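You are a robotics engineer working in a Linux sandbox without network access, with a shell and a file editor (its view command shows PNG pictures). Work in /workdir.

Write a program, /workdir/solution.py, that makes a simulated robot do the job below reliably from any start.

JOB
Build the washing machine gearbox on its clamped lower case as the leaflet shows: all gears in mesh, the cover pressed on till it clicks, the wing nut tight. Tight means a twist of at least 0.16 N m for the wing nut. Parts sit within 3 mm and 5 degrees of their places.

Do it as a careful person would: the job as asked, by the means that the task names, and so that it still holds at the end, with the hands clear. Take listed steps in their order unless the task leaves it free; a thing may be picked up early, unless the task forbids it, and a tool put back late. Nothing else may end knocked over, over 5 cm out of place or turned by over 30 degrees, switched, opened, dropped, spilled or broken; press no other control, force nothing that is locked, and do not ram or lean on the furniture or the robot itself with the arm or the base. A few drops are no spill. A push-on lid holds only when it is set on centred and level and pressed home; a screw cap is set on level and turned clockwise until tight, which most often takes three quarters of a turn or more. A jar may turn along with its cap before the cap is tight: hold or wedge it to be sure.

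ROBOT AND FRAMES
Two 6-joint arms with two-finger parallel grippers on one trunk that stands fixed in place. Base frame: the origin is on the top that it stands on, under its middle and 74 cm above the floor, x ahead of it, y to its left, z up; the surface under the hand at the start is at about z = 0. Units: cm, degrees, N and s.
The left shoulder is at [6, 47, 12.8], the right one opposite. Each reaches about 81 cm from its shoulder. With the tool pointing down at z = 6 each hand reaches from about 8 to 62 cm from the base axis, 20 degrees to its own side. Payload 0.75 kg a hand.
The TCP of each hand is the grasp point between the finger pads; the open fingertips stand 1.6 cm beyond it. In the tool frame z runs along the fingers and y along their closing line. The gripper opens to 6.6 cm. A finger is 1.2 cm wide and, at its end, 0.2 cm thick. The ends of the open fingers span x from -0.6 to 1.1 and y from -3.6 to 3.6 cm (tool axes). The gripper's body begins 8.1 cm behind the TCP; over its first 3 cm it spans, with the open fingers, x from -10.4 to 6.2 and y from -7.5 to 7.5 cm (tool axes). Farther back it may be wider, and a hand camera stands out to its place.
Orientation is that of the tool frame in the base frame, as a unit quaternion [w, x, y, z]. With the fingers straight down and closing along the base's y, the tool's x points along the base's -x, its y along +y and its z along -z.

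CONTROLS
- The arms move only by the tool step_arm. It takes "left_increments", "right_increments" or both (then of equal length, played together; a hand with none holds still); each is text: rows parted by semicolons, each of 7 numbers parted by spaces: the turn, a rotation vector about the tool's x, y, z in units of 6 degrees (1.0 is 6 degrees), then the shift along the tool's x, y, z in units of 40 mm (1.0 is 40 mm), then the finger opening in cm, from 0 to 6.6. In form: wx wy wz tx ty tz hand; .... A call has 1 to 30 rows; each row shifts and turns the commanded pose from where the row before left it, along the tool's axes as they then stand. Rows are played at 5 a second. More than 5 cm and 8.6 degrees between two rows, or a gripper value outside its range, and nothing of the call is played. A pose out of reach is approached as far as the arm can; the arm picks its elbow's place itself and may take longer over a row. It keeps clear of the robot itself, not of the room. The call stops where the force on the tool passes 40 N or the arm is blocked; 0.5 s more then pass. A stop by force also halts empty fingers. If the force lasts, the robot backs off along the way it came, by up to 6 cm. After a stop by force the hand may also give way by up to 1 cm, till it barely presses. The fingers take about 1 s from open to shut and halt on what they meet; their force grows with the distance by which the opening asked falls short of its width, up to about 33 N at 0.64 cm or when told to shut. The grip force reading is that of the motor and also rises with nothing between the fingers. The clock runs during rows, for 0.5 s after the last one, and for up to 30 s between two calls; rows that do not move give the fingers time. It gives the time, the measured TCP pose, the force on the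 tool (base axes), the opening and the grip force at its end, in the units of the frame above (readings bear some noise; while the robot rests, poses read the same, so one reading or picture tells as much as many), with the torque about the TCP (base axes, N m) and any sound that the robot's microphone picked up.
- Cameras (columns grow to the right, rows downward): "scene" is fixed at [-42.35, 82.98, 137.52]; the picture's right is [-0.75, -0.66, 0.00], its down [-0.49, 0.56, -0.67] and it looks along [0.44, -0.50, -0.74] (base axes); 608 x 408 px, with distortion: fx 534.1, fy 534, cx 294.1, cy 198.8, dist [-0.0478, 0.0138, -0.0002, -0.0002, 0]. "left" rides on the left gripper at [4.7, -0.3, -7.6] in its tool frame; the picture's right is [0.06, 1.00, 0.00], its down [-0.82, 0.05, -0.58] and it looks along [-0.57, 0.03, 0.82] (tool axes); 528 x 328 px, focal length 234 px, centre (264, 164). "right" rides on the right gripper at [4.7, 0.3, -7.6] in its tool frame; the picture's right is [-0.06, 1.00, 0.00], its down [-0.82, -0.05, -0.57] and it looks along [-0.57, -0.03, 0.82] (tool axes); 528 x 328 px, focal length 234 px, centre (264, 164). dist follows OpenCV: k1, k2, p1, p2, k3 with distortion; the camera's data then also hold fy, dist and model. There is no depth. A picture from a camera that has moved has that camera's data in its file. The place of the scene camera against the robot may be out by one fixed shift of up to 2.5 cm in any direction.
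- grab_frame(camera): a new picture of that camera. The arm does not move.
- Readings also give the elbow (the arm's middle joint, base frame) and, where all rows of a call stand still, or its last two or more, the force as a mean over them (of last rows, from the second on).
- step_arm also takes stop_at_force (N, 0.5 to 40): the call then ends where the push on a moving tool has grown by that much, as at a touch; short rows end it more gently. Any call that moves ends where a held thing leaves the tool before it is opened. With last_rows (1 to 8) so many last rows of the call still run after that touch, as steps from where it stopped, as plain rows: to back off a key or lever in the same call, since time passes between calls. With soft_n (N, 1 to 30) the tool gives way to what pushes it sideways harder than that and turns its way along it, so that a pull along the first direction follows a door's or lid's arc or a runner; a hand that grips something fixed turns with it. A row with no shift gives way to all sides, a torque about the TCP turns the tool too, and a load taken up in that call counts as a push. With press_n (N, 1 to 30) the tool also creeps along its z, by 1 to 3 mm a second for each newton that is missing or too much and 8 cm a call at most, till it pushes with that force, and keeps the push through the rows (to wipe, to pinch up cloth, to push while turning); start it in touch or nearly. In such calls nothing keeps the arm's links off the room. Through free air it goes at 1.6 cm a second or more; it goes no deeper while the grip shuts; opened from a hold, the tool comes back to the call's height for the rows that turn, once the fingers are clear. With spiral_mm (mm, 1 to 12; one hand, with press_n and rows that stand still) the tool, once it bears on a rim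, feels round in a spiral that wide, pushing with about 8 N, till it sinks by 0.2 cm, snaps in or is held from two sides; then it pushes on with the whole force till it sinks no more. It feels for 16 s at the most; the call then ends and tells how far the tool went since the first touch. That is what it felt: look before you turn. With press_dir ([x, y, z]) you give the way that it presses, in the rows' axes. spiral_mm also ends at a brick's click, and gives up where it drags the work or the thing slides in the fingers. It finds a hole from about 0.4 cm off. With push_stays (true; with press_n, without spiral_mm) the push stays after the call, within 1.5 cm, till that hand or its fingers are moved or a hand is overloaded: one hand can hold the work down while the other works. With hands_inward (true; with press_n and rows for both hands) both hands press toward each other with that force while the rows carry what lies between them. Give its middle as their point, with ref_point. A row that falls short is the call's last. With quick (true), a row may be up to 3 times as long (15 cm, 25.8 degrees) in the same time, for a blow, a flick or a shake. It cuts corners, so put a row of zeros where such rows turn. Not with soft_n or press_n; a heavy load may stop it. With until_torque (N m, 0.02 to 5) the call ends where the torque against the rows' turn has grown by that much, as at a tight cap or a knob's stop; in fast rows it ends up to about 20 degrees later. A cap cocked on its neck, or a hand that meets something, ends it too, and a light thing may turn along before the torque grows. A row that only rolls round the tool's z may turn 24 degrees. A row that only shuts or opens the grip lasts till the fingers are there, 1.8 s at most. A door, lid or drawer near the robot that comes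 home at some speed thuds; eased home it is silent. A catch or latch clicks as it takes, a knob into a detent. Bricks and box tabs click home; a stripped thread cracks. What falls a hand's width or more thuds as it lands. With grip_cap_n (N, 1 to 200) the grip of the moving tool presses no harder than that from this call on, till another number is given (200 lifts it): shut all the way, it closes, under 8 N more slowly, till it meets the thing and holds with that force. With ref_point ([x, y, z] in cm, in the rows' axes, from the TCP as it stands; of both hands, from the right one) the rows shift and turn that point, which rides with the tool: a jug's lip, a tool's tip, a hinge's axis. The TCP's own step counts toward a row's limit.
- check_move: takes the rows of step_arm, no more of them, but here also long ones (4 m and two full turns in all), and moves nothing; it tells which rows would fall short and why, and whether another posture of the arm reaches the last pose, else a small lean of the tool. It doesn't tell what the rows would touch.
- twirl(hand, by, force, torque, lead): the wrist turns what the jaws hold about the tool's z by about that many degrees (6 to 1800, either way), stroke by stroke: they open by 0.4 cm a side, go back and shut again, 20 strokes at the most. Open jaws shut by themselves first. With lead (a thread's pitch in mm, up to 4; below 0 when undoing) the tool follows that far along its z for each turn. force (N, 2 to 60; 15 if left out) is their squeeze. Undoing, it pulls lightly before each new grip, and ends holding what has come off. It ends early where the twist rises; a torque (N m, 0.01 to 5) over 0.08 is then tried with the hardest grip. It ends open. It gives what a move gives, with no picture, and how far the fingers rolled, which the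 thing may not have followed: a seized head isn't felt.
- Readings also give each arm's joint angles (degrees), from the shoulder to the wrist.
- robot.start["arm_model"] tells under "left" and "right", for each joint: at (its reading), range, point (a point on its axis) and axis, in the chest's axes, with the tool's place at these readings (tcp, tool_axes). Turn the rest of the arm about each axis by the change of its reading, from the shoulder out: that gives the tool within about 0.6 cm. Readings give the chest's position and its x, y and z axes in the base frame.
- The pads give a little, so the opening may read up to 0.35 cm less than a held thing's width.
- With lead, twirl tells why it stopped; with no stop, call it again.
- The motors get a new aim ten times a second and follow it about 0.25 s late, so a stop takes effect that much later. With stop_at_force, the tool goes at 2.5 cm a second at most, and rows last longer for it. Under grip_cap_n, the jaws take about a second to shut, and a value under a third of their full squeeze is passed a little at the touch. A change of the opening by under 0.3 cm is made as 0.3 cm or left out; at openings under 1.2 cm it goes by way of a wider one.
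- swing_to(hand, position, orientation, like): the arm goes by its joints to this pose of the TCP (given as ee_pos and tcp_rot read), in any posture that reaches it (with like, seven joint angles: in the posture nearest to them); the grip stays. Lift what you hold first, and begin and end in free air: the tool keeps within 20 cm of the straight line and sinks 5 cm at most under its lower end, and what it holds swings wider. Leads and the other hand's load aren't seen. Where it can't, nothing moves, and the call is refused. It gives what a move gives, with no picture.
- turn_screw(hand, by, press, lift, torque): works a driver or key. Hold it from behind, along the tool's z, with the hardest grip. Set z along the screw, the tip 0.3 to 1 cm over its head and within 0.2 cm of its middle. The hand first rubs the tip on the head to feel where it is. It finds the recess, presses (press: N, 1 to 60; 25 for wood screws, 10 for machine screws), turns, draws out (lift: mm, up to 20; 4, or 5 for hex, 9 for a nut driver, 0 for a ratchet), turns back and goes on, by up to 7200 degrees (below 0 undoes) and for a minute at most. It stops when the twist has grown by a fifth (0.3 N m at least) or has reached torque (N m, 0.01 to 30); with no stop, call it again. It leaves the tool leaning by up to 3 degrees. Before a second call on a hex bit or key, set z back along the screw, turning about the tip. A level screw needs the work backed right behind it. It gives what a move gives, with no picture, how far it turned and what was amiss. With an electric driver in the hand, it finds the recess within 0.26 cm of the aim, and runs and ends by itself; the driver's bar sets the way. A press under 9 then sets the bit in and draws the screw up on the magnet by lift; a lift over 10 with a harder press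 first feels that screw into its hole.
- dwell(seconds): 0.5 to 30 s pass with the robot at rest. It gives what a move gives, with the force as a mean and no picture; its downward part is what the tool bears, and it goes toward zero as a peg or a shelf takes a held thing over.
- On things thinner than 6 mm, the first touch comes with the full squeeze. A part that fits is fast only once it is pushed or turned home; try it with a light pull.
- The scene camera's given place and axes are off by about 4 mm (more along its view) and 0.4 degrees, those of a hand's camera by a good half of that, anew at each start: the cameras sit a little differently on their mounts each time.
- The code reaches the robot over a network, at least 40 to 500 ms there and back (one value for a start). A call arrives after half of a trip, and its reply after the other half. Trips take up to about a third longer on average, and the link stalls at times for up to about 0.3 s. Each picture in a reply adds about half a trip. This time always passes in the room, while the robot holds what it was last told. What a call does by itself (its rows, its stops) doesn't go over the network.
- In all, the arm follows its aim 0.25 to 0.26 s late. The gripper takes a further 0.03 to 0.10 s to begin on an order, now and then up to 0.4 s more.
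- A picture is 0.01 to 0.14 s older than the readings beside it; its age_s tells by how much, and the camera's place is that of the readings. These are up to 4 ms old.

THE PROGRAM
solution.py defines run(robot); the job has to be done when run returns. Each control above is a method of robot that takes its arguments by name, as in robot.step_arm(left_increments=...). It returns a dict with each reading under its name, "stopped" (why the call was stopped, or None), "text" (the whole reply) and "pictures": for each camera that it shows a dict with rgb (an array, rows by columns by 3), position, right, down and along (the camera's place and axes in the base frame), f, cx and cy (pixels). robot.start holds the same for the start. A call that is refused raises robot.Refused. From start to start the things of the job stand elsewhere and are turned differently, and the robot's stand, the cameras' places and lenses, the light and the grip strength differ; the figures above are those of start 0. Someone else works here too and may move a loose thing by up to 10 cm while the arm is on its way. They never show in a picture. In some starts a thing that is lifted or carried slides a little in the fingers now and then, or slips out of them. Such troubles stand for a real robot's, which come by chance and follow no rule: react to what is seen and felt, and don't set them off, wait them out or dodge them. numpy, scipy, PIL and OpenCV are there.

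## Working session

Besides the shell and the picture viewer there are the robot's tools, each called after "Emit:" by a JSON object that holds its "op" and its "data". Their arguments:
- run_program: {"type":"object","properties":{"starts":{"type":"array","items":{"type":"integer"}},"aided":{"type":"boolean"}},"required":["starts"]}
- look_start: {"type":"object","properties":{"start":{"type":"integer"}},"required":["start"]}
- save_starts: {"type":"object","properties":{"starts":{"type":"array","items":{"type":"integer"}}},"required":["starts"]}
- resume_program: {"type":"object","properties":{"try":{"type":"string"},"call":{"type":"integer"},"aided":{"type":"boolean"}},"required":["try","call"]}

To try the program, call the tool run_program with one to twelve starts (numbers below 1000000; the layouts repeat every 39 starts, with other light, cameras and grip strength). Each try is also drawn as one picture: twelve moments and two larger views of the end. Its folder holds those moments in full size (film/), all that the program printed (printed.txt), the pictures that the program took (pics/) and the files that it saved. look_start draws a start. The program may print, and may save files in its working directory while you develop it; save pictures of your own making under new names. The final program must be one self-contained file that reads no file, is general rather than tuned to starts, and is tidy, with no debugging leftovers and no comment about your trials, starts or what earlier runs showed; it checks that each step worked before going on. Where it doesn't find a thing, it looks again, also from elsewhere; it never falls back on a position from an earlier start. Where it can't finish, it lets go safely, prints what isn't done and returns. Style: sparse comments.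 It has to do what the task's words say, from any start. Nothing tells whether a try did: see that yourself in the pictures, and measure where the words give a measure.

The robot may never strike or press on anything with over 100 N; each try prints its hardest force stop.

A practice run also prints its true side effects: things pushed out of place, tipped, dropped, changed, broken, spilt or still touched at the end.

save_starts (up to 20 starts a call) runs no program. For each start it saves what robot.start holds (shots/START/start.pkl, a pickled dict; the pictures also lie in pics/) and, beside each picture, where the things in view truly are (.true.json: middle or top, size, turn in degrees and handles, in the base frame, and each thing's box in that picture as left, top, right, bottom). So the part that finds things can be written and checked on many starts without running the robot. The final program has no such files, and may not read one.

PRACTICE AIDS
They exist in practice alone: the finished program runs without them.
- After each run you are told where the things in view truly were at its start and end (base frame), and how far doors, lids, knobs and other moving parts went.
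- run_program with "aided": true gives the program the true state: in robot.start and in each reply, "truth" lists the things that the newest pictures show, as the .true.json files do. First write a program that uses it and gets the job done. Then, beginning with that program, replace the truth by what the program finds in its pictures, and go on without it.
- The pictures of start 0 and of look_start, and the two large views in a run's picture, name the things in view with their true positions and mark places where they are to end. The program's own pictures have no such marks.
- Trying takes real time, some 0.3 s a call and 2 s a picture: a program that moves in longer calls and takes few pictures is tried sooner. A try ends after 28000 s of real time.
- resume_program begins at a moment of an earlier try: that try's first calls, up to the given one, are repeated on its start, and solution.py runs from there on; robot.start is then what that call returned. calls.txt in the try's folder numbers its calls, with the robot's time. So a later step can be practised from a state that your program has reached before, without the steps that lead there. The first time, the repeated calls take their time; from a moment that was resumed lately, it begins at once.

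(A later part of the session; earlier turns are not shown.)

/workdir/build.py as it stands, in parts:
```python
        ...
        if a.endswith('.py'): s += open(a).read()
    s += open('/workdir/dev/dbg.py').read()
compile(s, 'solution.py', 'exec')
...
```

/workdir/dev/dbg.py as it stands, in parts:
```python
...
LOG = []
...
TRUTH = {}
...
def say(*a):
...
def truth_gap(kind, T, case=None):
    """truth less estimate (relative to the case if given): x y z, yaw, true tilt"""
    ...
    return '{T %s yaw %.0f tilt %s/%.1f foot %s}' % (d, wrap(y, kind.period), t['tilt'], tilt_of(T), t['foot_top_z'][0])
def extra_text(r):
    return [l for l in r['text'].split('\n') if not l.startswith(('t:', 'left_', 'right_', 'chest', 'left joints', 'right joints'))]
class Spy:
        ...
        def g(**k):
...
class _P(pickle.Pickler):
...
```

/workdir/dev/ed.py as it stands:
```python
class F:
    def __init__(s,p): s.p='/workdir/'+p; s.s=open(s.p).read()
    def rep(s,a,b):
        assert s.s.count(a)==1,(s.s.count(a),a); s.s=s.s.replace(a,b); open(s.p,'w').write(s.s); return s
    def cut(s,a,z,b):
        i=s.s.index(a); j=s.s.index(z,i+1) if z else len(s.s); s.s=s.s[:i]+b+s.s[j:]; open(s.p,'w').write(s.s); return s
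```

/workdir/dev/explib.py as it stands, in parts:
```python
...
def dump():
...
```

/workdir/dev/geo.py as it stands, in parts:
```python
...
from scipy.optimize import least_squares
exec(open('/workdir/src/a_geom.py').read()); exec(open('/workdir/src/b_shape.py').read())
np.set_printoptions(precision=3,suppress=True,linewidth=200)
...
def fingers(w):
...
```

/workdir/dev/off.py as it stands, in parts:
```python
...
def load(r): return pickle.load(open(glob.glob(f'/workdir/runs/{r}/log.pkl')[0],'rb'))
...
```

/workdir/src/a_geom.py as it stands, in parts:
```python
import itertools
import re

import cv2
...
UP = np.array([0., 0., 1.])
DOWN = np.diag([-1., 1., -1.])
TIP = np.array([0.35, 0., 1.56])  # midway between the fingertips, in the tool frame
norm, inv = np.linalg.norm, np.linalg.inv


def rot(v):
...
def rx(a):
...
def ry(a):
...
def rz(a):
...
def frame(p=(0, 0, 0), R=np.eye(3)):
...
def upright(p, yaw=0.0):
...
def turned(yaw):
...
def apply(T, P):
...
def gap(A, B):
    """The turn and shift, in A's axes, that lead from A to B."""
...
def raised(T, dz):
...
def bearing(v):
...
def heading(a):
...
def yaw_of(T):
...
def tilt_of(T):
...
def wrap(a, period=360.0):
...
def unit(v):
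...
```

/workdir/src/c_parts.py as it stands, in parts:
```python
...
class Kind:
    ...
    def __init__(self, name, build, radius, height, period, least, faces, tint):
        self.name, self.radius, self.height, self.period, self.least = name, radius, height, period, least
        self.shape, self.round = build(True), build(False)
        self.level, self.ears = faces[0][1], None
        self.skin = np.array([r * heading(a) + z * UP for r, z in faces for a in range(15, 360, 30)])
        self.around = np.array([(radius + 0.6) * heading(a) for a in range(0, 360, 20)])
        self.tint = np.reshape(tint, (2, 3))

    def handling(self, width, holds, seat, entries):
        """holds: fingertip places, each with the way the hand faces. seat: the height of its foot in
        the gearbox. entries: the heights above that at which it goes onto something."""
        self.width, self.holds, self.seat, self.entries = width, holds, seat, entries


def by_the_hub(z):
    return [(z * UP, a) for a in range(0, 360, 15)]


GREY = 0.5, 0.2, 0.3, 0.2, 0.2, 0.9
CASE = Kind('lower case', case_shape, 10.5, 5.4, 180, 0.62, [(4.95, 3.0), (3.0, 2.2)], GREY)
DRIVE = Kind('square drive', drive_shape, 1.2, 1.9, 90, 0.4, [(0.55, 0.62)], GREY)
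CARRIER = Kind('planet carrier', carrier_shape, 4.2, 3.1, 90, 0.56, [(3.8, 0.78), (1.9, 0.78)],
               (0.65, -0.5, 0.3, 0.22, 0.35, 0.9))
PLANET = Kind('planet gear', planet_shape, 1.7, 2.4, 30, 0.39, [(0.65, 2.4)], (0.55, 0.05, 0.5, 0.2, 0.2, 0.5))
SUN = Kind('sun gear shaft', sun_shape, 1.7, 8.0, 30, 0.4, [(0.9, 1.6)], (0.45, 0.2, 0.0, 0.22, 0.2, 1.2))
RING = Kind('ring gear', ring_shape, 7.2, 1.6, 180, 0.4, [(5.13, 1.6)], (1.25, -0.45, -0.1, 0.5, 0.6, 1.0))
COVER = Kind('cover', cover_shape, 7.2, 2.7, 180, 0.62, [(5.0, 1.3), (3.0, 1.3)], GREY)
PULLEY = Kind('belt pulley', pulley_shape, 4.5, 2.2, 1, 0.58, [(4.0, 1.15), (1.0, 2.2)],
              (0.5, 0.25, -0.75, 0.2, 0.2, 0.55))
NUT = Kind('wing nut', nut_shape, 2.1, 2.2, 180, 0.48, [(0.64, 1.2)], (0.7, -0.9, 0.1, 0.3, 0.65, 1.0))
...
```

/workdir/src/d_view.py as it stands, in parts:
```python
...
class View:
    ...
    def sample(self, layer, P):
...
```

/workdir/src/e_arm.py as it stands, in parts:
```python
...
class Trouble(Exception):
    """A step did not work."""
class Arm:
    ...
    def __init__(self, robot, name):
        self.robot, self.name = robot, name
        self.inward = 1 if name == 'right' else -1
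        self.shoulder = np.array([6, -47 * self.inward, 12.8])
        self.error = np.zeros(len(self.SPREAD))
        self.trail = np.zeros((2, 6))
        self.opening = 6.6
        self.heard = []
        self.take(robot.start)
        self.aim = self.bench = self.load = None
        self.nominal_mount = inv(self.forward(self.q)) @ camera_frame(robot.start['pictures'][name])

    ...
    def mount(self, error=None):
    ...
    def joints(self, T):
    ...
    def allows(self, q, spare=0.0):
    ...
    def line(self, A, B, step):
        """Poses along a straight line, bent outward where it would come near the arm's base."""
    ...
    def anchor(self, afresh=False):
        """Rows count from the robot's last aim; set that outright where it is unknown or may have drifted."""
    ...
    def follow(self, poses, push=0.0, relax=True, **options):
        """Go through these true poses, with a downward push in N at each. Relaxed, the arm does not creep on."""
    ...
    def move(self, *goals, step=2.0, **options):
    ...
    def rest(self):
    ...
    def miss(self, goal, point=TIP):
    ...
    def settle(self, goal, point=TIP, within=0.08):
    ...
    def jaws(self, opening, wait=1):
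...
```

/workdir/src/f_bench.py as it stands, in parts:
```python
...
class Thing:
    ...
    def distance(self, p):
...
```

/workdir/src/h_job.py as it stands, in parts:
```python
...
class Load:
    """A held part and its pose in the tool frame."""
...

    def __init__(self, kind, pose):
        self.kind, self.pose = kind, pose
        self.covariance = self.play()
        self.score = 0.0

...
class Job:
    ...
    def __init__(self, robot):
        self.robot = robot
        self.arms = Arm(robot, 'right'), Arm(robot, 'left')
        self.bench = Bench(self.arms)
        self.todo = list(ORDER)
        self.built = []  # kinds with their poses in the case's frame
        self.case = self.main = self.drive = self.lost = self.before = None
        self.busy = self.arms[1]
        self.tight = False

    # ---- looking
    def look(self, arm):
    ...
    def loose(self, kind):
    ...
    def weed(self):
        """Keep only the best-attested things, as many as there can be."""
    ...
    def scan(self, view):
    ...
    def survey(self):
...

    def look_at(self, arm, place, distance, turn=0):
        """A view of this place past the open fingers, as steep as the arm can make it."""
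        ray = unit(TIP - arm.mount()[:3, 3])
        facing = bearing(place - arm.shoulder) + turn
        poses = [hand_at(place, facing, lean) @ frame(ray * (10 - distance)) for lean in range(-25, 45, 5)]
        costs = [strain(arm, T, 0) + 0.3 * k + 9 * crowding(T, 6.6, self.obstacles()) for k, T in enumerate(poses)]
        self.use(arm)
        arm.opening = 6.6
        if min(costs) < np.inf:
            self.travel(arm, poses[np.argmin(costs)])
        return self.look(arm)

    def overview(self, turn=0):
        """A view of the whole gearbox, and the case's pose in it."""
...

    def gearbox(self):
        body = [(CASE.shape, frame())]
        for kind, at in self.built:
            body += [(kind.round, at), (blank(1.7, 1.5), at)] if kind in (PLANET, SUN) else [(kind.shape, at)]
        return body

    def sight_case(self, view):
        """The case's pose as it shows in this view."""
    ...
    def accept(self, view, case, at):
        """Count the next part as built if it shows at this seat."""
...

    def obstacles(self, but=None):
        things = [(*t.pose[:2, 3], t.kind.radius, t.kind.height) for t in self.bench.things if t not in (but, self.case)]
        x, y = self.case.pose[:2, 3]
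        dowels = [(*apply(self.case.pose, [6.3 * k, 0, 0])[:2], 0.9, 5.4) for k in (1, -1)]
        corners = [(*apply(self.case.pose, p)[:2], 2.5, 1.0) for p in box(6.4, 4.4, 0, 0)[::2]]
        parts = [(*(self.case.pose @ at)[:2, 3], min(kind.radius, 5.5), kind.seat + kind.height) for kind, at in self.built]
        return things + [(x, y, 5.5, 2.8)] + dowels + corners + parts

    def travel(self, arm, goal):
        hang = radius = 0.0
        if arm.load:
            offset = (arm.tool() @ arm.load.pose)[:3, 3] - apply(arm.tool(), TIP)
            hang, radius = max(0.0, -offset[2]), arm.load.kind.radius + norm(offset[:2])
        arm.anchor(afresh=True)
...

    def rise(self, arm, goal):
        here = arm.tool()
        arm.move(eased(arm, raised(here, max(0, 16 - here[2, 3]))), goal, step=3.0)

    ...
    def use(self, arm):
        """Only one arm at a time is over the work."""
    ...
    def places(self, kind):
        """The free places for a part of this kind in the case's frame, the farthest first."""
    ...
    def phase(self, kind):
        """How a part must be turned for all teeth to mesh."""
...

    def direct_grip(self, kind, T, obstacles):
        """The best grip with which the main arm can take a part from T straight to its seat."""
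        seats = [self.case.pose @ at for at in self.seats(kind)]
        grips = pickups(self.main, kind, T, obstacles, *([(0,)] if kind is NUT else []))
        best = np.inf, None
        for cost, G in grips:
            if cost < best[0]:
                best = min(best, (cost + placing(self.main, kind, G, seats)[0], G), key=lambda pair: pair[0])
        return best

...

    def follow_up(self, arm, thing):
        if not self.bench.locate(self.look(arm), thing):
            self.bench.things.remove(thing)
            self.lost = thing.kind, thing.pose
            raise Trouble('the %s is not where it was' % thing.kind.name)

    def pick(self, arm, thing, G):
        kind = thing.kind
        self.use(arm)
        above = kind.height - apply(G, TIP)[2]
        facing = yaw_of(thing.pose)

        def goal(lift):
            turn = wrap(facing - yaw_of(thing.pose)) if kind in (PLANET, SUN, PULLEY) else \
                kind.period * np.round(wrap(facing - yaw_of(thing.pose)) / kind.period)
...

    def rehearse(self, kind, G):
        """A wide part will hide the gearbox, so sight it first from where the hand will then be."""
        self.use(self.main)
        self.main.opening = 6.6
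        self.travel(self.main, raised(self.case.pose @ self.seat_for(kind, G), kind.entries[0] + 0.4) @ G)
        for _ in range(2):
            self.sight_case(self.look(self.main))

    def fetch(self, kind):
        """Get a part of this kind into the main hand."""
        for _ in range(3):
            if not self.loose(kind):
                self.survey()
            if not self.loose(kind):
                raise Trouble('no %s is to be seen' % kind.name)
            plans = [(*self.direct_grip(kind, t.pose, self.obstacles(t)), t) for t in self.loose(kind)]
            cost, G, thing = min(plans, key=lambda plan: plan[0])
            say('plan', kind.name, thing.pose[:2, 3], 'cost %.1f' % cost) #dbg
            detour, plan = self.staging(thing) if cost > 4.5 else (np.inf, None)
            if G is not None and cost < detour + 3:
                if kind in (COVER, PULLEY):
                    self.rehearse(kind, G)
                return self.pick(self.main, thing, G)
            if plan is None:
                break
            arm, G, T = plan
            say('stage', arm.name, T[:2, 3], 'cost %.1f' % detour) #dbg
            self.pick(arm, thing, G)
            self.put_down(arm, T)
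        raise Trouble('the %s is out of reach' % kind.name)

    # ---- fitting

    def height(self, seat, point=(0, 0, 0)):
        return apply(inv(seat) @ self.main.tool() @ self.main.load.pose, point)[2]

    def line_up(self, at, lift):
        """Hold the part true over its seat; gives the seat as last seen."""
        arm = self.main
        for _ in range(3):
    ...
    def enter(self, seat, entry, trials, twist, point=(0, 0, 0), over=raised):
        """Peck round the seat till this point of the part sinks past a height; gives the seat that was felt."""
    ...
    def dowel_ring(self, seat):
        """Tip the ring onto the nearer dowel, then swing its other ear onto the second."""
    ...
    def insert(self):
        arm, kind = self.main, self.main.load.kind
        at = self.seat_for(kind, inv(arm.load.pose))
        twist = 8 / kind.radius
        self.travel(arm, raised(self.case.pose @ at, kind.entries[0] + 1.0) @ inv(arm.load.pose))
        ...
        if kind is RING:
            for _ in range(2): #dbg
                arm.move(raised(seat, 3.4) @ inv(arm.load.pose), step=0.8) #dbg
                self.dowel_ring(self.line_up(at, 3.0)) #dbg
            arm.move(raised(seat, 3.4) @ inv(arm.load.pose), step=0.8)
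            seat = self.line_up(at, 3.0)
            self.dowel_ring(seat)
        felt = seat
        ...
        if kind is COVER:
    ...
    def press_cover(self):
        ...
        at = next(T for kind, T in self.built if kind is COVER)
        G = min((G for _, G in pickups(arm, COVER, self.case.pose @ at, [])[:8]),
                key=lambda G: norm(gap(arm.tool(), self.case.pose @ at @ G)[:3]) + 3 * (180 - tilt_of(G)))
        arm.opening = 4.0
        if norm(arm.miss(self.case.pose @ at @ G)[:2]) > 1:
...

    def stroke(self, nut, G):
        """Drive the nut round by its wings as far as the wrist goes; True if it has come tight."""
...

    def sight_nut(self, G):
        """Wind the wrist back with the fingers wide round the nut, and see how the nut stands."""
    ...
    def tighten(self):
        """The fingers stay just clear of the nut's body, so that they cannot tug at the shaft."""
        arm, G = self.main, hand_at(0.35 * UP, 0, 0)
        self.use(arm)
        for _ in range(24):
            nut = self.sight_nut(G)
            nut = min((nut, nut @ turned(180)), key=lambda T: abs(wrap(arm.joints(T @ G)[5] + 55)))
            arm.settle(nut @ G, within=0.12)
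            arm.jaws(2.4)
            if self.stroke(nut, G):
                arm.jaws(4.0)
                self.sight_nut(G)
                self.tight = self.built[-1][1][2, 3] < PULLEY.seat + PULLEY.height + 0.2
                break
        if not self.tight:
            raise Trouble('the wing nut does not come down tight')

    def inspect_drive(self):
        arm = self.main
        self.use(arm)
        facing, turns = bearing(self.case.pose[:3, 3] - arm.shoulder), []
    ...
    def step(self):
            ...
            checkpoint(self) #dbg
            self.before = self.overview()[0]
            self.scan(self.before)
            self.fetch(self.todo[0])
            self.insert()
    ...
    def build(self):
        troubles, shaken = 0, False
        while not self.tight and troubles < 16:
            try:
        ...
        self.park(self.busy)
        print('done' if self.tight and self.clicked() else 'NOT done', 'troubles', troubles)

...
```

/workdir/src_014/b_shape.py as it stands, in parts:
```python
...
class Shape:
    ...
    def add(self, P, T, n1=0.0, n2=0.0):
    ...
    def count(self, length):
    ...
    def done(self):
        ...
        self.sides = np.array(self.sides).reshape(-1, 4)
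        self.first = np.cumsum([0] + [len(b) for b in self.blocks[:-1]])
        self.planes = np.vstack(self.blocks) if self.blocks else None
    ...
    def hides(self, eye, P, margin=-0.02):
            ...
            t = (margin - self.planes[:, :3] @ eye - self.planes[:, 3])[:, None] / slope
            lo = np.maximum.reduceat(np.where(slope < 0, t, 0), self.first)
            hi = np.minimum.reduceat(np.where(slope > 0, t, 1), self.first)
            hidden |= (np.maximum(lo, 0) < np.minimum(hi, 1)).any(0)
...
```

View /workdir/tmp/a.png

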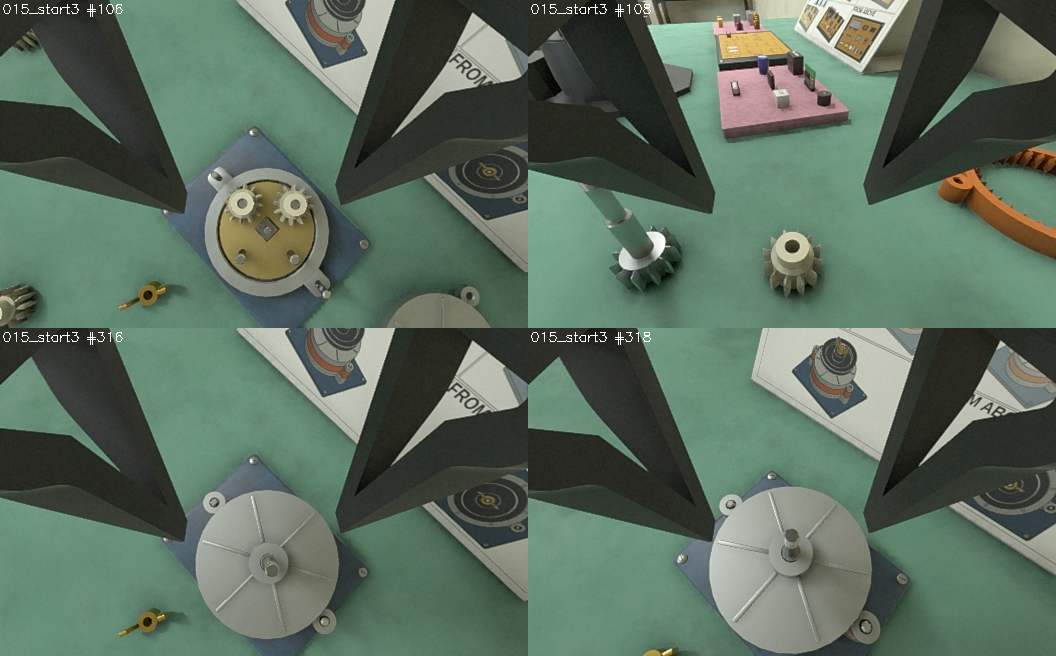

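```bash
cd /workdir && rm -rf src_016 && cp -r src src_016 && cat > src/g_plan.py <<'EOF'


# ---------------------------------------------------------------- grips and ways

FINGER = np.array([(-0.1, 0.1, 1.56), (0.8, 0.1, 1.56), (-0.4, 0.6, 0.5), (1.1, 0.6, 0.5), (-0.7, 1.1, -0.5),
                   (1.3, 1.1, -0.5), (-1.5, 2.2, -3), (1.8, 2.2, -3), (-2.4, 2.8, -5.5), (2.7, 2.8, -5.5)])
PALM = np.array([[x, k * y, -8.1] for k in (1, -1) for x, y in (
    (-10.4, 2.5), (-10.4, 0), (-6.5, 2.5), (-3, 7.5), (3, 7.5), (4.6, 5), (6.2, 2.5), (6.2, 0))])
POSTS = [(-2, 0, 9, 100), (6, 47, 10, 14), (6, -47, 10, 14)]  # the robot's own mast and bases: x, y, radius, top


def hand_at(point, facing, lean=0.0, depth=0.0):
    """The tool with its fingertips so deep past a point, leaning about its closing line."""
    return frame(point, rz(facing) @ ry(-lean) @ DOWN) @ frame(depth * UP - TIP)


class Grip:
    """The tool's pose in a part's frame, and the part's width between the fingers."""

    def __init__(self, point, facing, lean, depth, width, cost):
        self.pose = hand_at(point, facing, lean, depth)
        self.facing, self.lean, self.width, self.cost = facing, lean, width, cost


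def top_grips(kind, leans):
    return [Grip(point + 0.4 * abs(np.sin(np.radians(lean))) * UP, facing, lean, 0, kind.width, (lean / 12) ** 2)
            for (point, facing), lean in itertools.product(kind.holds, leans)]


def side_grips(kind):
    """Grips from any side, good for carrying a part but not for fitting it."""
    return [Grip(z * UP, facing, lean, depth, width, 5 - 6 * depth + abs(lean) / 8)
            for width, z, facings in kind.waists
            for facing, lean, depth in itertools.product(facings, range(-176, 180, 8), (0.5, 0.2, -0.1))]


def hand_points(opening):
    finger = FINGER + [0, opening / 2, 0]
    return np.vstack([finger, finger * [1, -1, 1], PALM])


def crowding(T, opening, obstacles):
    """A cost for how near the hand at T comes to the bench and to these upright cylinders."""
    P = apply(T, hand_points(opening))
    if P[:, 2].min() < 0.05 or P[-len(PALM):, 2].min() < 1.5:
        return np.inf
    x, y, r, top = np.array(obstacles + POSTS, float).T[:, :, None]
    clear = np.maximum(np.hypot(P[:, 0] - x, P[:, 1] - y) - r, P[:, 2] - top)
    return 6 * max(0.0, 1.2 - clear.min()) ** 2 + 40 * max(0.0, 0.15 - clear.min())


def strain(arm, T, lift):
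    """How awkward the tool pose T is, if the arm must also be able to rise from it."""
    if T[2, 2] > -0.5:
        return np.inf
    low, high = arm.joints(T), arm.joints(raised(T, lift))
    if not (arm.allows(low, 2) and arm.allows(high, 1)):
        return np.inf
    return ((low[5] / 90) ** 2 + (low[3] / 45) ** 2 + (max(0, -10 - min(low[1], high[1])) / 6) ** 2
            + (max(0, 40 - high[2]) / 12) ** 2)


def eased(arm, T):
    """T, leant inward or outward as far as the arm needs to pass there."""
    side = np.cross(UP, unit((T[:3, 3] - arm.shoulder) * [1, 1, 0]))
    for lean in sorted(range(-40, 42, 2), key=abs):
        leant = frame(T[:3, 3], rot(lean * side) @ T[:3, :3])
        q = arm.joints(leant)
        if arm.allows(q) and q[1] > -25:
            return leant
    return T


def pickups(arm, kind, T, grips, obstacles):
    """The grips that work on a part at T, as (cost, grip), best first."""
    found, top = [], kind.extent(T)[3]
    for grip in grips:
        tool = T @ grip.pose
        if abs(tool[2, 1]) < 0.7:
            cost = grip.cost + (tool[2, 1] / 0.3) ** 2 + strain(arm, tool, top - apply(tool, TIP)[2] + 3)
            if cost < np.inf:
                cost += np.mean([crowding(tool, grip.width + spare, obstacles) for spare in (1, 2)])
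                cost += 3 * sum(norm(gap(tool, failed) / [20, 20, 20, 3, 3, 3]) < 1 for failed in arm.failed)
                found.append((cost, grip))
    return sorted((pair for pair in found if pair[0] < np.inf), key=first)


def placing(arm, kind, G, seats):
    """Of these seats for a part held as G, the easiest, as (cost, seat)."""
    return min(((strain(arm, T @ G, kind.entries[0] + 1.2), T) for T in seats), key=first)


def setting_down(arm, kind, grip, spots, obstacles):
    """The best pose in which to let go of a part on the bench, as (cost, pose). A part that cannot be
    stood up in one go is laid with its top toward the arm, from where it can be."""
    best = np.inf, None
    for ease, spot in spots:
        for (tilt, cost), twist in itertools.product(kind.rests, range(-135, 136, 45)):
            if ease + cost < best[0]:
                outward = bearing(spot - arm.shoulder)
                R = rz(outward + twist) @ ry(np.copysign(tilt, grip.lean)) @ rz(-grip.facing)
                T = frame(spot - kind.lowest(frame(R=R)) * UP, R)
                cost += ease + strain(arm, T @ grip.pose, kind.height + 3) + 5 * (tilt > 45) * (1 + R[:, 2] @ heading(outward))
                if cost < best[0]:
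                    best = min(best, (cost + crowding(T @ grip.pose, grip.width + 2, obstacles), T), key=first)
    return best


def way_to(arm, goal, obstacles):
    """Poses that lead the hand and its load over the obstacles to the goal."""
    start = arm.tool()
    x, y, r, top = np.array(obstacles, float).T[:, :, None]
    hand = hand_points(max(arm.width, arm.opening))
    poses = []
    for T in [start] + arm.line(start, goal, 2.5):
        discs = np.c_[apply(T, hand), np.full(len(hand), 1.5)]
        if arm.load:
            kind, pose = arm.load.kind, T @ arm.load.pose
            middle_x, middle_y, radius, _ = kind.extent(pose)
            discs = np.vstack([discs, [middle_x, middle_y, kind.lowest(pose), radius]])
        beside = np.hypot(x - discs[:, 0], y - discs[:, 1]) - r - discs[:, 3] - 1.5
        height = np.maximum(3.1, (top - 2 * np.maximum(beside, 0)).max(0)) + 1.3
        poses.append(eased(arm, raised(T, max(0, (height - discs[:, 2]).max()))))
    rise, sink = arm.line(start, poses[0], 2.0), arm.line(poses[-1], goal, 2.0)
    return [eased(arm, T) for T in rise + poses + poses[-1:] + sink] + [goal]
EOF
cat > tmp/e.py <<'EOF'
import sys; sys.path.insert(0,'dev')
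from ed import F
F('src/a_geom.py').rep("norm, inv = np.linalg.norm, np.linalg.inv\n", "norm, inv, first = np.linalg.norm, np.linalg.inv, operator.itemgetter(0)\n").rep("import itertools\n","import itertools\nimport operator\n")
F('src/b_shape.py').rep("self.first = ","self.starts = ").rep("t, 0), self.first)","t, 0), self.starts)").rep("t, 1), self.first)","t, 1), self.starts)")
F('src/c_parts.py').rep('''        self.tint = np.reshape(tint, (2, 3))
''','''        self.tint = np.reshape(tint, (2, 3))
        self.waists, self.rests = [], [(0, 0)]
''').rep('''        self.width, self.holds, self.seat, self.entries = width, holds, seat, entries
''','''        self.width, self.holds, self.seat, self.entries = width, holds, seat, entries

    def righting(self, waists, sides):
        """waists: (width, height, facings) at which it can be held from any side. sides: the tilts at which it lies."""
        self.waists = waists
        self.rests = [(0, 0), (12, 2), (24, 6)] + [(tilt, 12 + tilt / 10) for tilt in sides]

    def lowest(self, T):
        return apply(T, self.shape.rows[:, :3])[:, 2].min()

    def extent(self, T):
        """The upright cylinder round the part at T: x, y, radius, top."""
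        P, middle = apply(T, self.shape.rows[:, :3]), apply(T, self.height / 2 * UP)[:2]
        return (*middle, norm(P[:, :2] - middle, axis=1).max(), P[:, 2].max())
''').rep('''ORDER = ''','''PLANET.righting([(3.3, 0.8, range(15, 360, 30))], [90, 135])
SUN.righting([(1.2, 3.2, range(0, 360, 15))], [102])
NUT.righting([(4.1, 1.6, (90, 270)), (1.7, 0.6, (0, 180))], [125])
ORDER = ''')
F('src/e_arm.py').rep("        self.heard = []\n","        self.heard, self.failed = [], []\n")
j=F('src/h_job.py')
j.rep('''    def __init__(self, kind, pose):
        self.kind, self.pose = kind, pose
''','''    def __init__(self, kind, grip, pose):
        self.kind, self.grip, self.pose = kind, grip, pose
''')
j.cut("    def look_at(", "    def gearbox(", '''    def look_at(self, arm, place, distance, turn):
        """A view of this place past the open fingers, with the hand turned so far from straight out."""
        ray = unit(TIP - arm.mount()[:3, 3])
        facing = bearing(place - arm.shoulder) + turn
        poses = [(lean, hand_at(place + 3 * heading(facing), facing, lean) @ frame(ray * (10 - distance)))
                 for lean in range(-40, 45, 5)]
        cost, pose = min(((strain(arm, T, 0) + abs(lean) / 15 + crowding(T, 6.6, self.obstacles()), T)
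                          for lean, T in poses), key=first)
        self.use(arm)
        arm.opening = 6.6
        if cost < np.inf:
            self.travel(arm, pose)
        return self.look(arm)

    def overviews(self):
        """Two views of the whole gearbox, each with the case's pose in it."""
        views = (self.look_at(self.main, self.case.pose[:3, 3], 24, turn) for turn in (-45, 45))
        return [(view, self.sight_case(view)) for view in views]

    def search(self):
        """Look for the lost part round the place where it last was, then over the whole bench."""
        kind, near = self.lost[0], self.lost[1][:3, 3] * [1, 1, 0]
        missing = self.weed().count(kind)
        if self.case.distance(near) < 13:
            views = self.overviews()
            sample(self, kind, near, [v for v, _ in views], self.before) #dbg
            for view, case in views:
                if kind is self.todo[0] and any(self.accept(view, case, upright(place, self.phase(kind))) for place in self.places(kind)):
                    return
        arm = min(self.arms, key=lambda arm: norm((near - arm.shoulder)[:2]) - 15 * (arm is self.busy))
        for offset in (0, 0), (8, 0), (0, 8), (-8, 0), (0, -8):
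            views = []
            for turn in (-45, 45):
                views.append(self.look_at(arm, near + [*offset, 0], 24, turn))
                self.scan(views[-1])
                if self.weed().count(kind) < max(missing, 1):
                    return
            sample(self, kind, near + [*offset, 0], views, None) #dbg
            say('not found', [(t['centre'], t['tilt']) for t in TRUTH['now'] or [] if kind.name in t['name']]) #dbg
        raise SystemError('lost') #dbg

''')
j.cut("    def obstacles(", "    def rise(", '''    def obstacles(self, but=None):
        """Everything that the hands must keep off, as upright cylinders: x, y, radius, top."""
        things = [t.kind.extent(t.pose) for t in self.bench.things if t not in (but, self.case)]
        plate = [(*apply(self.case.pose, [x, y, 0])[:2], 2.5, 1.0) for x in np.linspace(-6.4, 6.4, 5) for y in (-4.4, 0, 4.4)]
        tubes = [(*apply(self.case.pose @ at, [x, y, 0])[:2], r, at[2, 3] + top)
                 for shape, at in self.gearbox() for x, y, r, _, _, top in shape.tubes]
        return things + plate + tubes

    def travel(self, arm, goal):
        arm.anchor(afresh=True)
        arm.follow(way_to(arm, goal, self.obstacles()))

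''')
j.cut("    def direct_grip(", "    def follow_up(", '''    def direct_grip(self, thing):
        """The best grip with which the main arm can take a thing straight to its seat, as (cost, grip)."""
        kind = thing.kind
        seats = [self.case.pose @ at for at in self.seats(kind)]
        grips = top_grips(kind, [0] if kind is NUT else range(-24, 25, 8))
        best = np.inf, None
        for cost, grip in pickups(self.main, kind, thing.pose, grips, self.obstacles(thing)):
            if cost < best[0]:
                best = min(best, (cost + placing(self.main, kind, grip.pose, seats)[0], grip), key=first)
        return best

    def free_spots(self, arm, kind, near, obstacles):
        """Spots on the bench where this arm can leave a part for the main arm, as (cost, spot), best first."""
        x, y, r, _ = np.array(obstacles + POSTS).T
        spots = np.mgrid[8:self.case.pose[0, 3] + 4:1.5, -36:30:1.5, 0:1].reshape(3, -1).T
        room = (np.hypot(x - spots[:, :1], y - spots[:, 1:2]) - r).min(1) - kind.radius
        cost = np.maximum(0, 4 - room) ** 2 + 20 * (room < 1.2) + norm(spots - near, axis=1) / 30
        for shoulder in (arm.shoulder, self.main.shoulder):
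            cost += (np.maximum(0, abs(norm((spots - shoulder)[:, :2], axis=1) - 41) - 9) / 3) ** 2
        chosen = []
        for k in np.argsort(cost):
            if len(chosen) < 8 and room[k] > 0.3 and all(norm(spots[k] - spot) > 4 for _, spot in chosen):
                chosen.append((cost[k], spots[k]))
        return chosen

    def staging(self, thing):
        """An arm, a grip and a pose that stand a thing within easy reach of the main arm, with their cost."""
        kind, obstacles = thing.kind, self.obstacles(thing)
        grips = top_grips(kind, range(-32, 49, 8)) + (side_grips(kind) if thing.fallen or kind is NUT else [])
        best = np.inf, None
        for arm in self.arms:
            spots = self.free_spots(arm, kind, thing.pose[:3, 3], obstacles)
            by_lean = {grip.lean: (cost, grip) for cost, grip in pickups(arm, kind, thing.pose, grips, obstacles)[::-1]}
            for cost, grip in sorted(by_lean.values(), key=first):
                if cost < best[0]:
                    more, T = setting_down(arm, kind, grip, spots, obstacles)
                    best = min(best, (cost + more, (arm, grip, T)), key=first)
        return best

''')
j.cut("    def pick(", "    def rehearse(", '''    def pick(self, arm, thing, grip):
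        kind, planned = thing.kind, thing.pose
        self.use(arm)
        tool = planned @ grip.pose
        above = kind.extent(planned)[3] - apply(tool, TIP)[2]
        spare = min((2, 1.5, 1), key=lambda spare: crowding(tool, grip.width + spare, self.obstacles(thing)) - 2 * spare)

        def goal(lift):
            turn = kind.period * np.round(yaw_of(inv(thing.pose) @ planned) / kind.period)
            return backed_off(thing.pose @ turned(turn) @ grip.pose, lift)

        arm.failed.append(tool)
        arm.opening = 6.6
        self.travel(arm, eased(arm, goal(above + 4)))
        self.follow_up(arm, thing)
        arm.opening = min(6.6, grip.width + spare)
        arm.move(goal(above + 0.8))
        self.follow_up(arm, thing)
        arm.settle(goal(above + 0.8), within=0.15)
        arm.move(goal(0.15), step=0.6)
        self.follow_up(arm, thing)
        arm.settle(goal(0))
        say('grasp', kind.name, arm.name, 'miss', arm.miss(goal(0)), 'q', arm.q.round(), truth_gap(kind, thing.pose)) #dbg
        aside = apply(inv(arm.tool()) @ goal(0), TIP)[1]
        pose = frame([0, -aside, 0]) @ inv(arm.tool()) @ thing.pose
        arm.jaws(0.0, 2)
        say('width %.2f' % arm.width) #dbg
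        if abs(arm.width - grip.width + 0.15) > 0.45:
            raise Trouble('the fingers did not close on the %s as they should' % kind.name)
        self.bench.things.remove(thing)
        arm.load = Load(kind, grip, pose)
        arm.move(raised(arm.tool(), 1.5), step=0.6)
        self.look(arm)
        arm.failed.pop()
        say('held %.2f' % arm.load.score, gap(pose, arm.load.pose), truth_gap(kind, arm.tool() @ arm.load.pose)) #dbg

    def release(self, arm, spread=1.2):
        """Let go of the load and rise clear of it."""
        kind, T = arm.load.kind, arm.tool() @ arm.load.pose
        arm.rest()
        arm.jaws(arm.width + spread)
        arm.load, self.lost = None, (kind, T)
        arm.move(raised(arm.tool(), kind.extent(T)[3] + 1.2 - apply(arm.tool(), TIP)[2]), step=0.8)
        return T

    def put_down(self, arm, T):
        kind = arm.load.kind
        self.travel(arm, raised(T, 1.5) @ inv(arm.load.pose))
        self.look(arm)
        arm.move(raised(T, -0.3) @ inv(arm.load.pose), step=0.3, relax=False)
        thing, self.lost = self.bench.add(kind, self.release(arm), 0.5, tilt_of(T) > 45), None
        self.follow_up(arm, thing)

''')
j.cut("    def fetch(", "    # ---- fitting", '''    def fetch(self, kind):
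        """Get a part of this kind into the main hand."""
        for _ in range(5):
            if not self.loose(kind):
                self.survey()
            if not self.loose(kind):
                raise Trouble('no %s is to be seen' % kind.name)
            cost, grip, thing = min(((*self.direct_grip(t), t) for t in self.loose(kind)), key=first)
            say('plan', kind.name, thing.pose[:2, 3], 'cost %.1f' % cost) #dbg
            detour, plan = self.staging(thing) if cost > 4.5 else (np.inf, None)
            if grip and cost < detour + 3:
                if kind in (COVER, PULLEY):
                    self.rehearse(kind, grip.pose)
                return self.pick(self.main, thing, grip)
            if plan is None:
                break
            arm, grip, T = plan
            say('stage', arm.name, T[:2, 3], 'cost %.1f' % detour, 'lean', grip.lean, 'width', grip.width, 'tilt %.0f' % tilt_of(T)) #dbg
            self.pick(arm, thing, grip)
            self.put_down(arm, T)
        raise Trouble('the %s is out of reach' % kind.name)

''')
j.rep('''            for _ in range(2): #dbg
                arm.move(raised(seat, 3.4) @ inv(arm.load.pose), step=0.8) #dbg
                self.dowel_ring(self.line_up(at, 3.0)) #dbg
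''','').rep('''            for _ in range(2): #dbg
                self.look(arm) #dbg
                self.enter(felt, 0.95, [turned(a) for a in self.TURNS], 0.5) #dbg
                arm.move(raised(felt, 2.2) @ inv(arm.load.pose), step=0.8) #dbg
''','')
j.rep('''        G = min((G for _, G in pickups(arm, COVER, self.case.pose @ at, [])[:8]),
                key=lambda G: norm(gap(arm.tool(), self.case.pose @ at @ G)[:3]) + 3 * (180 - tilt_of(G)))
''','''        G = pickups(arm, COVER, self.case.pose @ at, top_grips(COVER, [0]), [])[0][1].pose
''')
j.rep('''            self.before = self.overview()[0]
            self.scan(self.before)
''','''            self.before = [view for view, _ in self.overviews()]
            self.scan(self.before[-1])
''')
j.rep("hand_at(0.35 * UP, 0, 0)","hand_at(0.35 * UP, 0)")
F('src/g_plan.py').rep('''class Grip:''','''def backed_off(T, lift):
    """The tool drawn up along its pads."""
    way = UP - T[2, 1] * T[:3, 1]
    return frame(lift * way / way[2]) @ T


class Grip:''')
d=F('dev/dbg.py')
d.rep("def extra_text(r):",'''def sample(job, kind, near, views, before):
    def pack(v): return dict(rgb=v.rgb.astype(np.uint8), f=v.f, cx=v.centre[0] + .5, cy=v.centre[1] + .5, arm=v.arm.name, q=v.q, width=v.width, tool=v.tool, camera=v.camera)
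    b = io.BytesIO(); keep, job.before = job.before, None; _P(b, 2).dump((job, SPY.n, TRUTH)); job.before = keep
    pics = [e for e in LOG if e['tag'] == 'pic'][-2:]
    pickle.dump(dict(job=b.getvalue(), kind=kind.name, near=near, views=[pack(v) for v in views], before=before and [pack(v) for v in before], truth=sum((e['truth'] or [] for e in pics), [])), open('sample_%d.pkl' % SPY.n, 'wb'))
def extra_text(r):''')
EOF
python3 tmp/e.py && python3 build.py && cat dev/e7.py | head -20; ls runs/015_start9/*.pkl
```

```text
1786 lines


def run(robot):
    L, R = Arm(robot, 'left'), Arm(robot, 'right')
    L.move(L.pose(-10, 36, 24))
    for A in (R, L):
        for az, r, lean in ((60, 40, -15), (80, 28, -28), (32, 38, -15), (5, 28, -28)):
            T = A.pose(az * A.inward, r, 22, (-lean, 0, 0))
            A.move(T)
            robot.grab_frame(camera=A.name)
        A.move(A.pose(10 * A.inward, 36, 24))
runs/015_start9/ck_100.pkl
runs/015_start9/ck_125.pkl
runs/015_start9/ck_150.pkl
runs/015_start9/ck_172.pkl
runs/015_start9/ck_249.pkl
runs/015_start9/ck_27.pkl
runs/015_start9/ck_304.pkl
runs/015_start9/ck_330.pkl
runs/015_start9/ck_339.pkl
runs/015_start9/ck_348.pkl
runs/015_start9/ck_357.pkl
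runs/015_start9/ck_366.pkl
runs/015_start9/ck_375.pkl
runs/015_start9/ck_384.pkl
runs/015_start9/ck_393.pkl
runs/015_start9/ck_402.pkl
runs/015_start9/ck_411.pkl
runs/015_start9/ck_420.pkl
runs/015_start9/ck_429.pkl
runs/015_start9/ck_438.pkl
runs/015_start9/ck_447.pkl
runs/015_start9/ck_456.pkl
runs/015_start9/ck_465.pkl
runs/015_start9/ck_52.pkl
runs/015_start9/ck_75.pkl
runs/015_start9/log.pkl
```

```bash
cd /workdir && cat > tmp/e.py <<'EOF'
import sys; sys.path.insert(0,'dev')
from ed import F
j=F('src/h_job.py')
j.cut("    def stroke(", "    def sight_nut(", '''    def spin(self, nut, G):
        """Run the nut round by its wings as far as the wrist goes; True if it begins to bind."""
        arm = self.main
        try:
            for turns in np.array_split(np.arange(4, 110 - arm.q[5], 6), 3):
                arm.follow([nut @ turned(-a) @ G for a in turns], relax=False, until_torque=0.14)
                if self.twist() > 0.15:
                    return True
        except Trouble:
            if 'torque' not in str(arm.reply['stopped']):
                raise
            return True
        return False

    def stroke(self, nut, G):
        """Once the nut binds, turn it only a few degrees at a time."""
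        arm = self.main
        self.binding = self.binding or self.spin(nut, G)
        if self.binding:
            a = yaw_of(inv(nut) @ arm.tool() @ inv(G))
            while self.twist() < 0.4 and arm.q[5] < 155:
                a -= 3
                arm.follow([nut @ turned(a + d) @ G for d in (1.5, 0)], relax=False)
                say(' step', self.twist(), 'q6 %.1f' % arm.q[5], arm.miss(nut @ G)) #dbg
            self.binding, self.tight = self.twist() > 0.15, self.twist() >= 0.4

''')
j.cut("        for _ in range(24):\n            nut = self.sight_nut(G)", "    def inspect_drive(", '''        for _ in range(24):
            nut = self.sight_nut(G)
            self.finished = self.tight and self.built[-1][1][2, 3] < PULLEY.seat + PULLEY.height + 0.15
            if self.finished:
                return
            nut = min((nut, nut @ turned(180)), key=lambda T: abs(wrap(arm.joints(T @ G)[5] + 55)))
            arm.settle(nut @ G, within=0.12)
            arm.jaws(2.4)
            if self.tight:  # the shaft has ridden up
                say('press shaft') #dbg
                arm.follow([raised(nut @ G, -z) for z in (0.2, 0.4, 0.6, 0.6, 0.3, 0)], (0, 0, 5, 5, 0, 0))
            else:
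                self.stroke(nut, G)
        raise Trouble('the wing nut does not come down tight')

''')
j.rep("        self.tight = False\n","        self.binding = self.tight = self.finished = False\n").rep("while not self.tight and troubles","while not self.finished and troubles").rep("'done' if self.tight and","'done' if self.finished and")
EOF
python3 tmp/e.py && python3 build.py && cat >> dev/off.py <<'EOF'
import io
TRUTH={}; SPY=None
def say(*a): print(*a)
def truth_gap(*a): return ''
class _U(pickle.Unpickler):
    def persistent_load(s,k): return globals()[k[1:]]
def job_from(b):
    job=_U(io.BytesIO(b)).load()[0]
    for a in job.arms: a.__dict__.setdefault('failed',[])
    return job
EOF
cat > tmp/t.py <<'EOF'
import sys; sys.path.insert(0,'/workdir/dev')
from off import *
job=job_from(open('runs/015_start9/ck_27.pkl','rb').read())
for t in job.bench.things:
    if t.kind is CASE: continue
    t0=time.time(); c,g=job.direct_grip(t); t1=time.time(); d,p=job.staging(t)
    print(t.kind.name,t.pose[:2,3],'%.1f'%c,g and g.lean,'| %.1f'%d,p and (p[0].name,p[1].lean,p[1].width,p[2][:3,3],round(tilt_of(p[2]))),'%.1f %.1fs'%(t1-t0,time.time()-t1))
rng=np.random.default_rng(0)
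for kind,tilt in ((PLANET,90),(PLANET,135),(PLANET,180),(SUN,102),(NUT,125)):
    for k in range(4):
        R=rz(rng.uniform(0,360))@rx(tilt)@rz(15*(kind is PLANET)); T=frame([30,-22,-kind.lowest(frame(R=R))],R)
        out=[]; t0=time.time()
        for step in range(5):
            th=job.bench.add(kind,T,1,True); d,p=job.staging(th); job.bench.things.remove(th)
            if p is None: out.append(None); break
            out.append('%.0f %s lean %d pick %.0f place %.0f -> %.0f'%(d,p[0].name[0],p[1].lean,180-tilt_of(T@p[1].pose),180-tilt_of(p[2]@p[1].pose),tilt_of(p[2]))); T=p[2]
            if tilt_of(T)<45: break
        print(kind.name[:6],tilt,out,'%.0fs'%(time.time()-t0))
EOF
python3 tmp/t.py
```

```text
1794 lines
planet carrier [28.19 -6.85] 0.1 0 | 0.2 ('right', 0, 5.04, array([27.5, -3. ,  0. ]), 0) 0.1 0.2s
cover [ 37.15 -39.62] 0.1 0 | 1.7 ('right', 0, 2.79, array([  9.5, -16.5,   0. ]), 0) 0.1 0.2s
ring gear [42.12 17.88] inf None | 10.2 ('left', 0, 1.19, array([14.,  9.,  0.]), 0) 0.0 0.2s
belt pulley [ 30.99 -57.26] 0.0 0 | 1.6 ('right', 0, 2.98, array([ 12.5, -15. ,   0. ]), 0) 0.3 0.6s
planet gear [26.1  14.58] 4.1 24 | 1.5 ('left', 0, 1.77, array([23.,  3.,  0.]), 0) 0.2 0.7s
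planet gear [ 27.2  -34.01] 0.1 0 | 0.8 ('right', 0, 1.77, array([ 18.5, -13.5,   0. ]), 0) 0.2 0.6s
planet gear [ 19.38 -29.9 ] 0.5 -8 | 1.0 ('right', -8, 1.77, array([ 15.5, -15. ,   0. ]), 0) 0.2 0.6s
sun gear shaft [ 21.45 -20.45] 0.0 0 | 0.1 ('right', 0, 1.2, array([ 21.5, -19.5,   0. ]), 0) 0.2 0.6s
planet gear [17.65 -1.54] 0.0 0 | 0.0 ('right', 0, 1.77, array([17. , -1.5,  0. ]), 0) 0.2 0.7s
wing nut [  9.55 -31.85] 128.2 0 | 5.6 ('right', -24, 4.1, array([ 14., -15.,   0.]), 0) 0.0 0.5s
planet 90 ['60 r lean 56 pick 44 place 44 -> 12'] 1s
planet 90 ['122 r lean 80 pick 10 place 56 -> 24'] 2s
planet 90 ['82 r lean 64 pick 39 place 52 -> 12'] 1s
planet 90 ['79 r lean 56 pick 44 place 44 -> 12'] 1s
planet 135 ['109 r lean -104 pick 31 place 14 -> 90', '24 r lean -48 pick 50 place 36 -> 12'] 7s
planet 135 ['79 r lean -128 pick 23 place 38 -> 90', '24 r lean -48 pick 50 place 36 -> 12'] 6s
planet 135 ['80 r lean -128 pick 23 place 38 -> 90', '24 r lean -48 pick 50 place 36 -> 12'] 7s
planet 135 ['105 r lean -80 pick 55 place 10 -> 90', '22 r lean -64 pick 26 place 40 -> 24'] 6s
planet 180 ['123 r lean -128 pick 52 place 38 -> 90', '24 r lean -48 pick 50 place 36 -> 12'] 6s
planet 180 ['123 r lean -128 pick 52 place 38 -> 90', '24 r lean -48 pick 50 place 36 -> 12'] 6s
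planet 180 ['132 r lean 144 pick 36 place 54 -> 90', '24 r lean 80 pick 10 place 56 -> 24'] 6s
planet 180 ['124 r lean -128 pick 52 place 38 -> 90', '24 r lean -48 pick 50 place 36 -> 12'] 6s
sun ge 102 ['29 r lean -72 pick 33 place 48 -> 24'] 3s
sun ge 102 ['98 r lean 72 pick 42 place 60 -> 12'] 3s
sun ge 102 ['21 r lean -48 pick 54 place 48 -> 0'] 2s
sun ge 102 ['138 r lean 72 pick 33 place 60 -> 12'] 3s
wing n 125 ['114 r lean -104 pick 21 place 21 -> 125', '42 r lean -104 pick 21 place 21 -> 125', '42 r lean -104 pick 21 place 21 -> 125', '42 r lean -104 pick 21 place 21 -> 125', '42 r lean -104 pick 21 place 21 -> 125'] 8s
wing n 125 ['233 r lean -128 pick 3 place 3 -> 125', '45 r lean -120 pick 5 place 5 -> 125', '43 r lean -104 pick 21 place 21 -> 125', '42 r lean -104 pick 21 place 21 -> 125', '42 r lean -104 pick 21 place 21 -> 125'] 10s
wing n 125 ['194 r lean 96 pick 29 place 29 -> 125', '44 r lean -104 pick 21 place 21 -> 125', '42 r lean -104 pick 21 place 21 -> 125', '42 r lean -104 pick 21 place 21 -> 125', '42 r lean -104 pick 21 place 21 -> 125'] 11s
wing n 125 ['235 r lean -128 pick 3 place 3 -> 125', '45 r lean -120 pick 5 place 5 -> 125', '43 r lean -104 pick 21 place 21 -> 125', '42 r lean -104 pick 21 place 21 -> 125', '42 r lean -104 pick 21 place 21 -> 125'] 9s
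```

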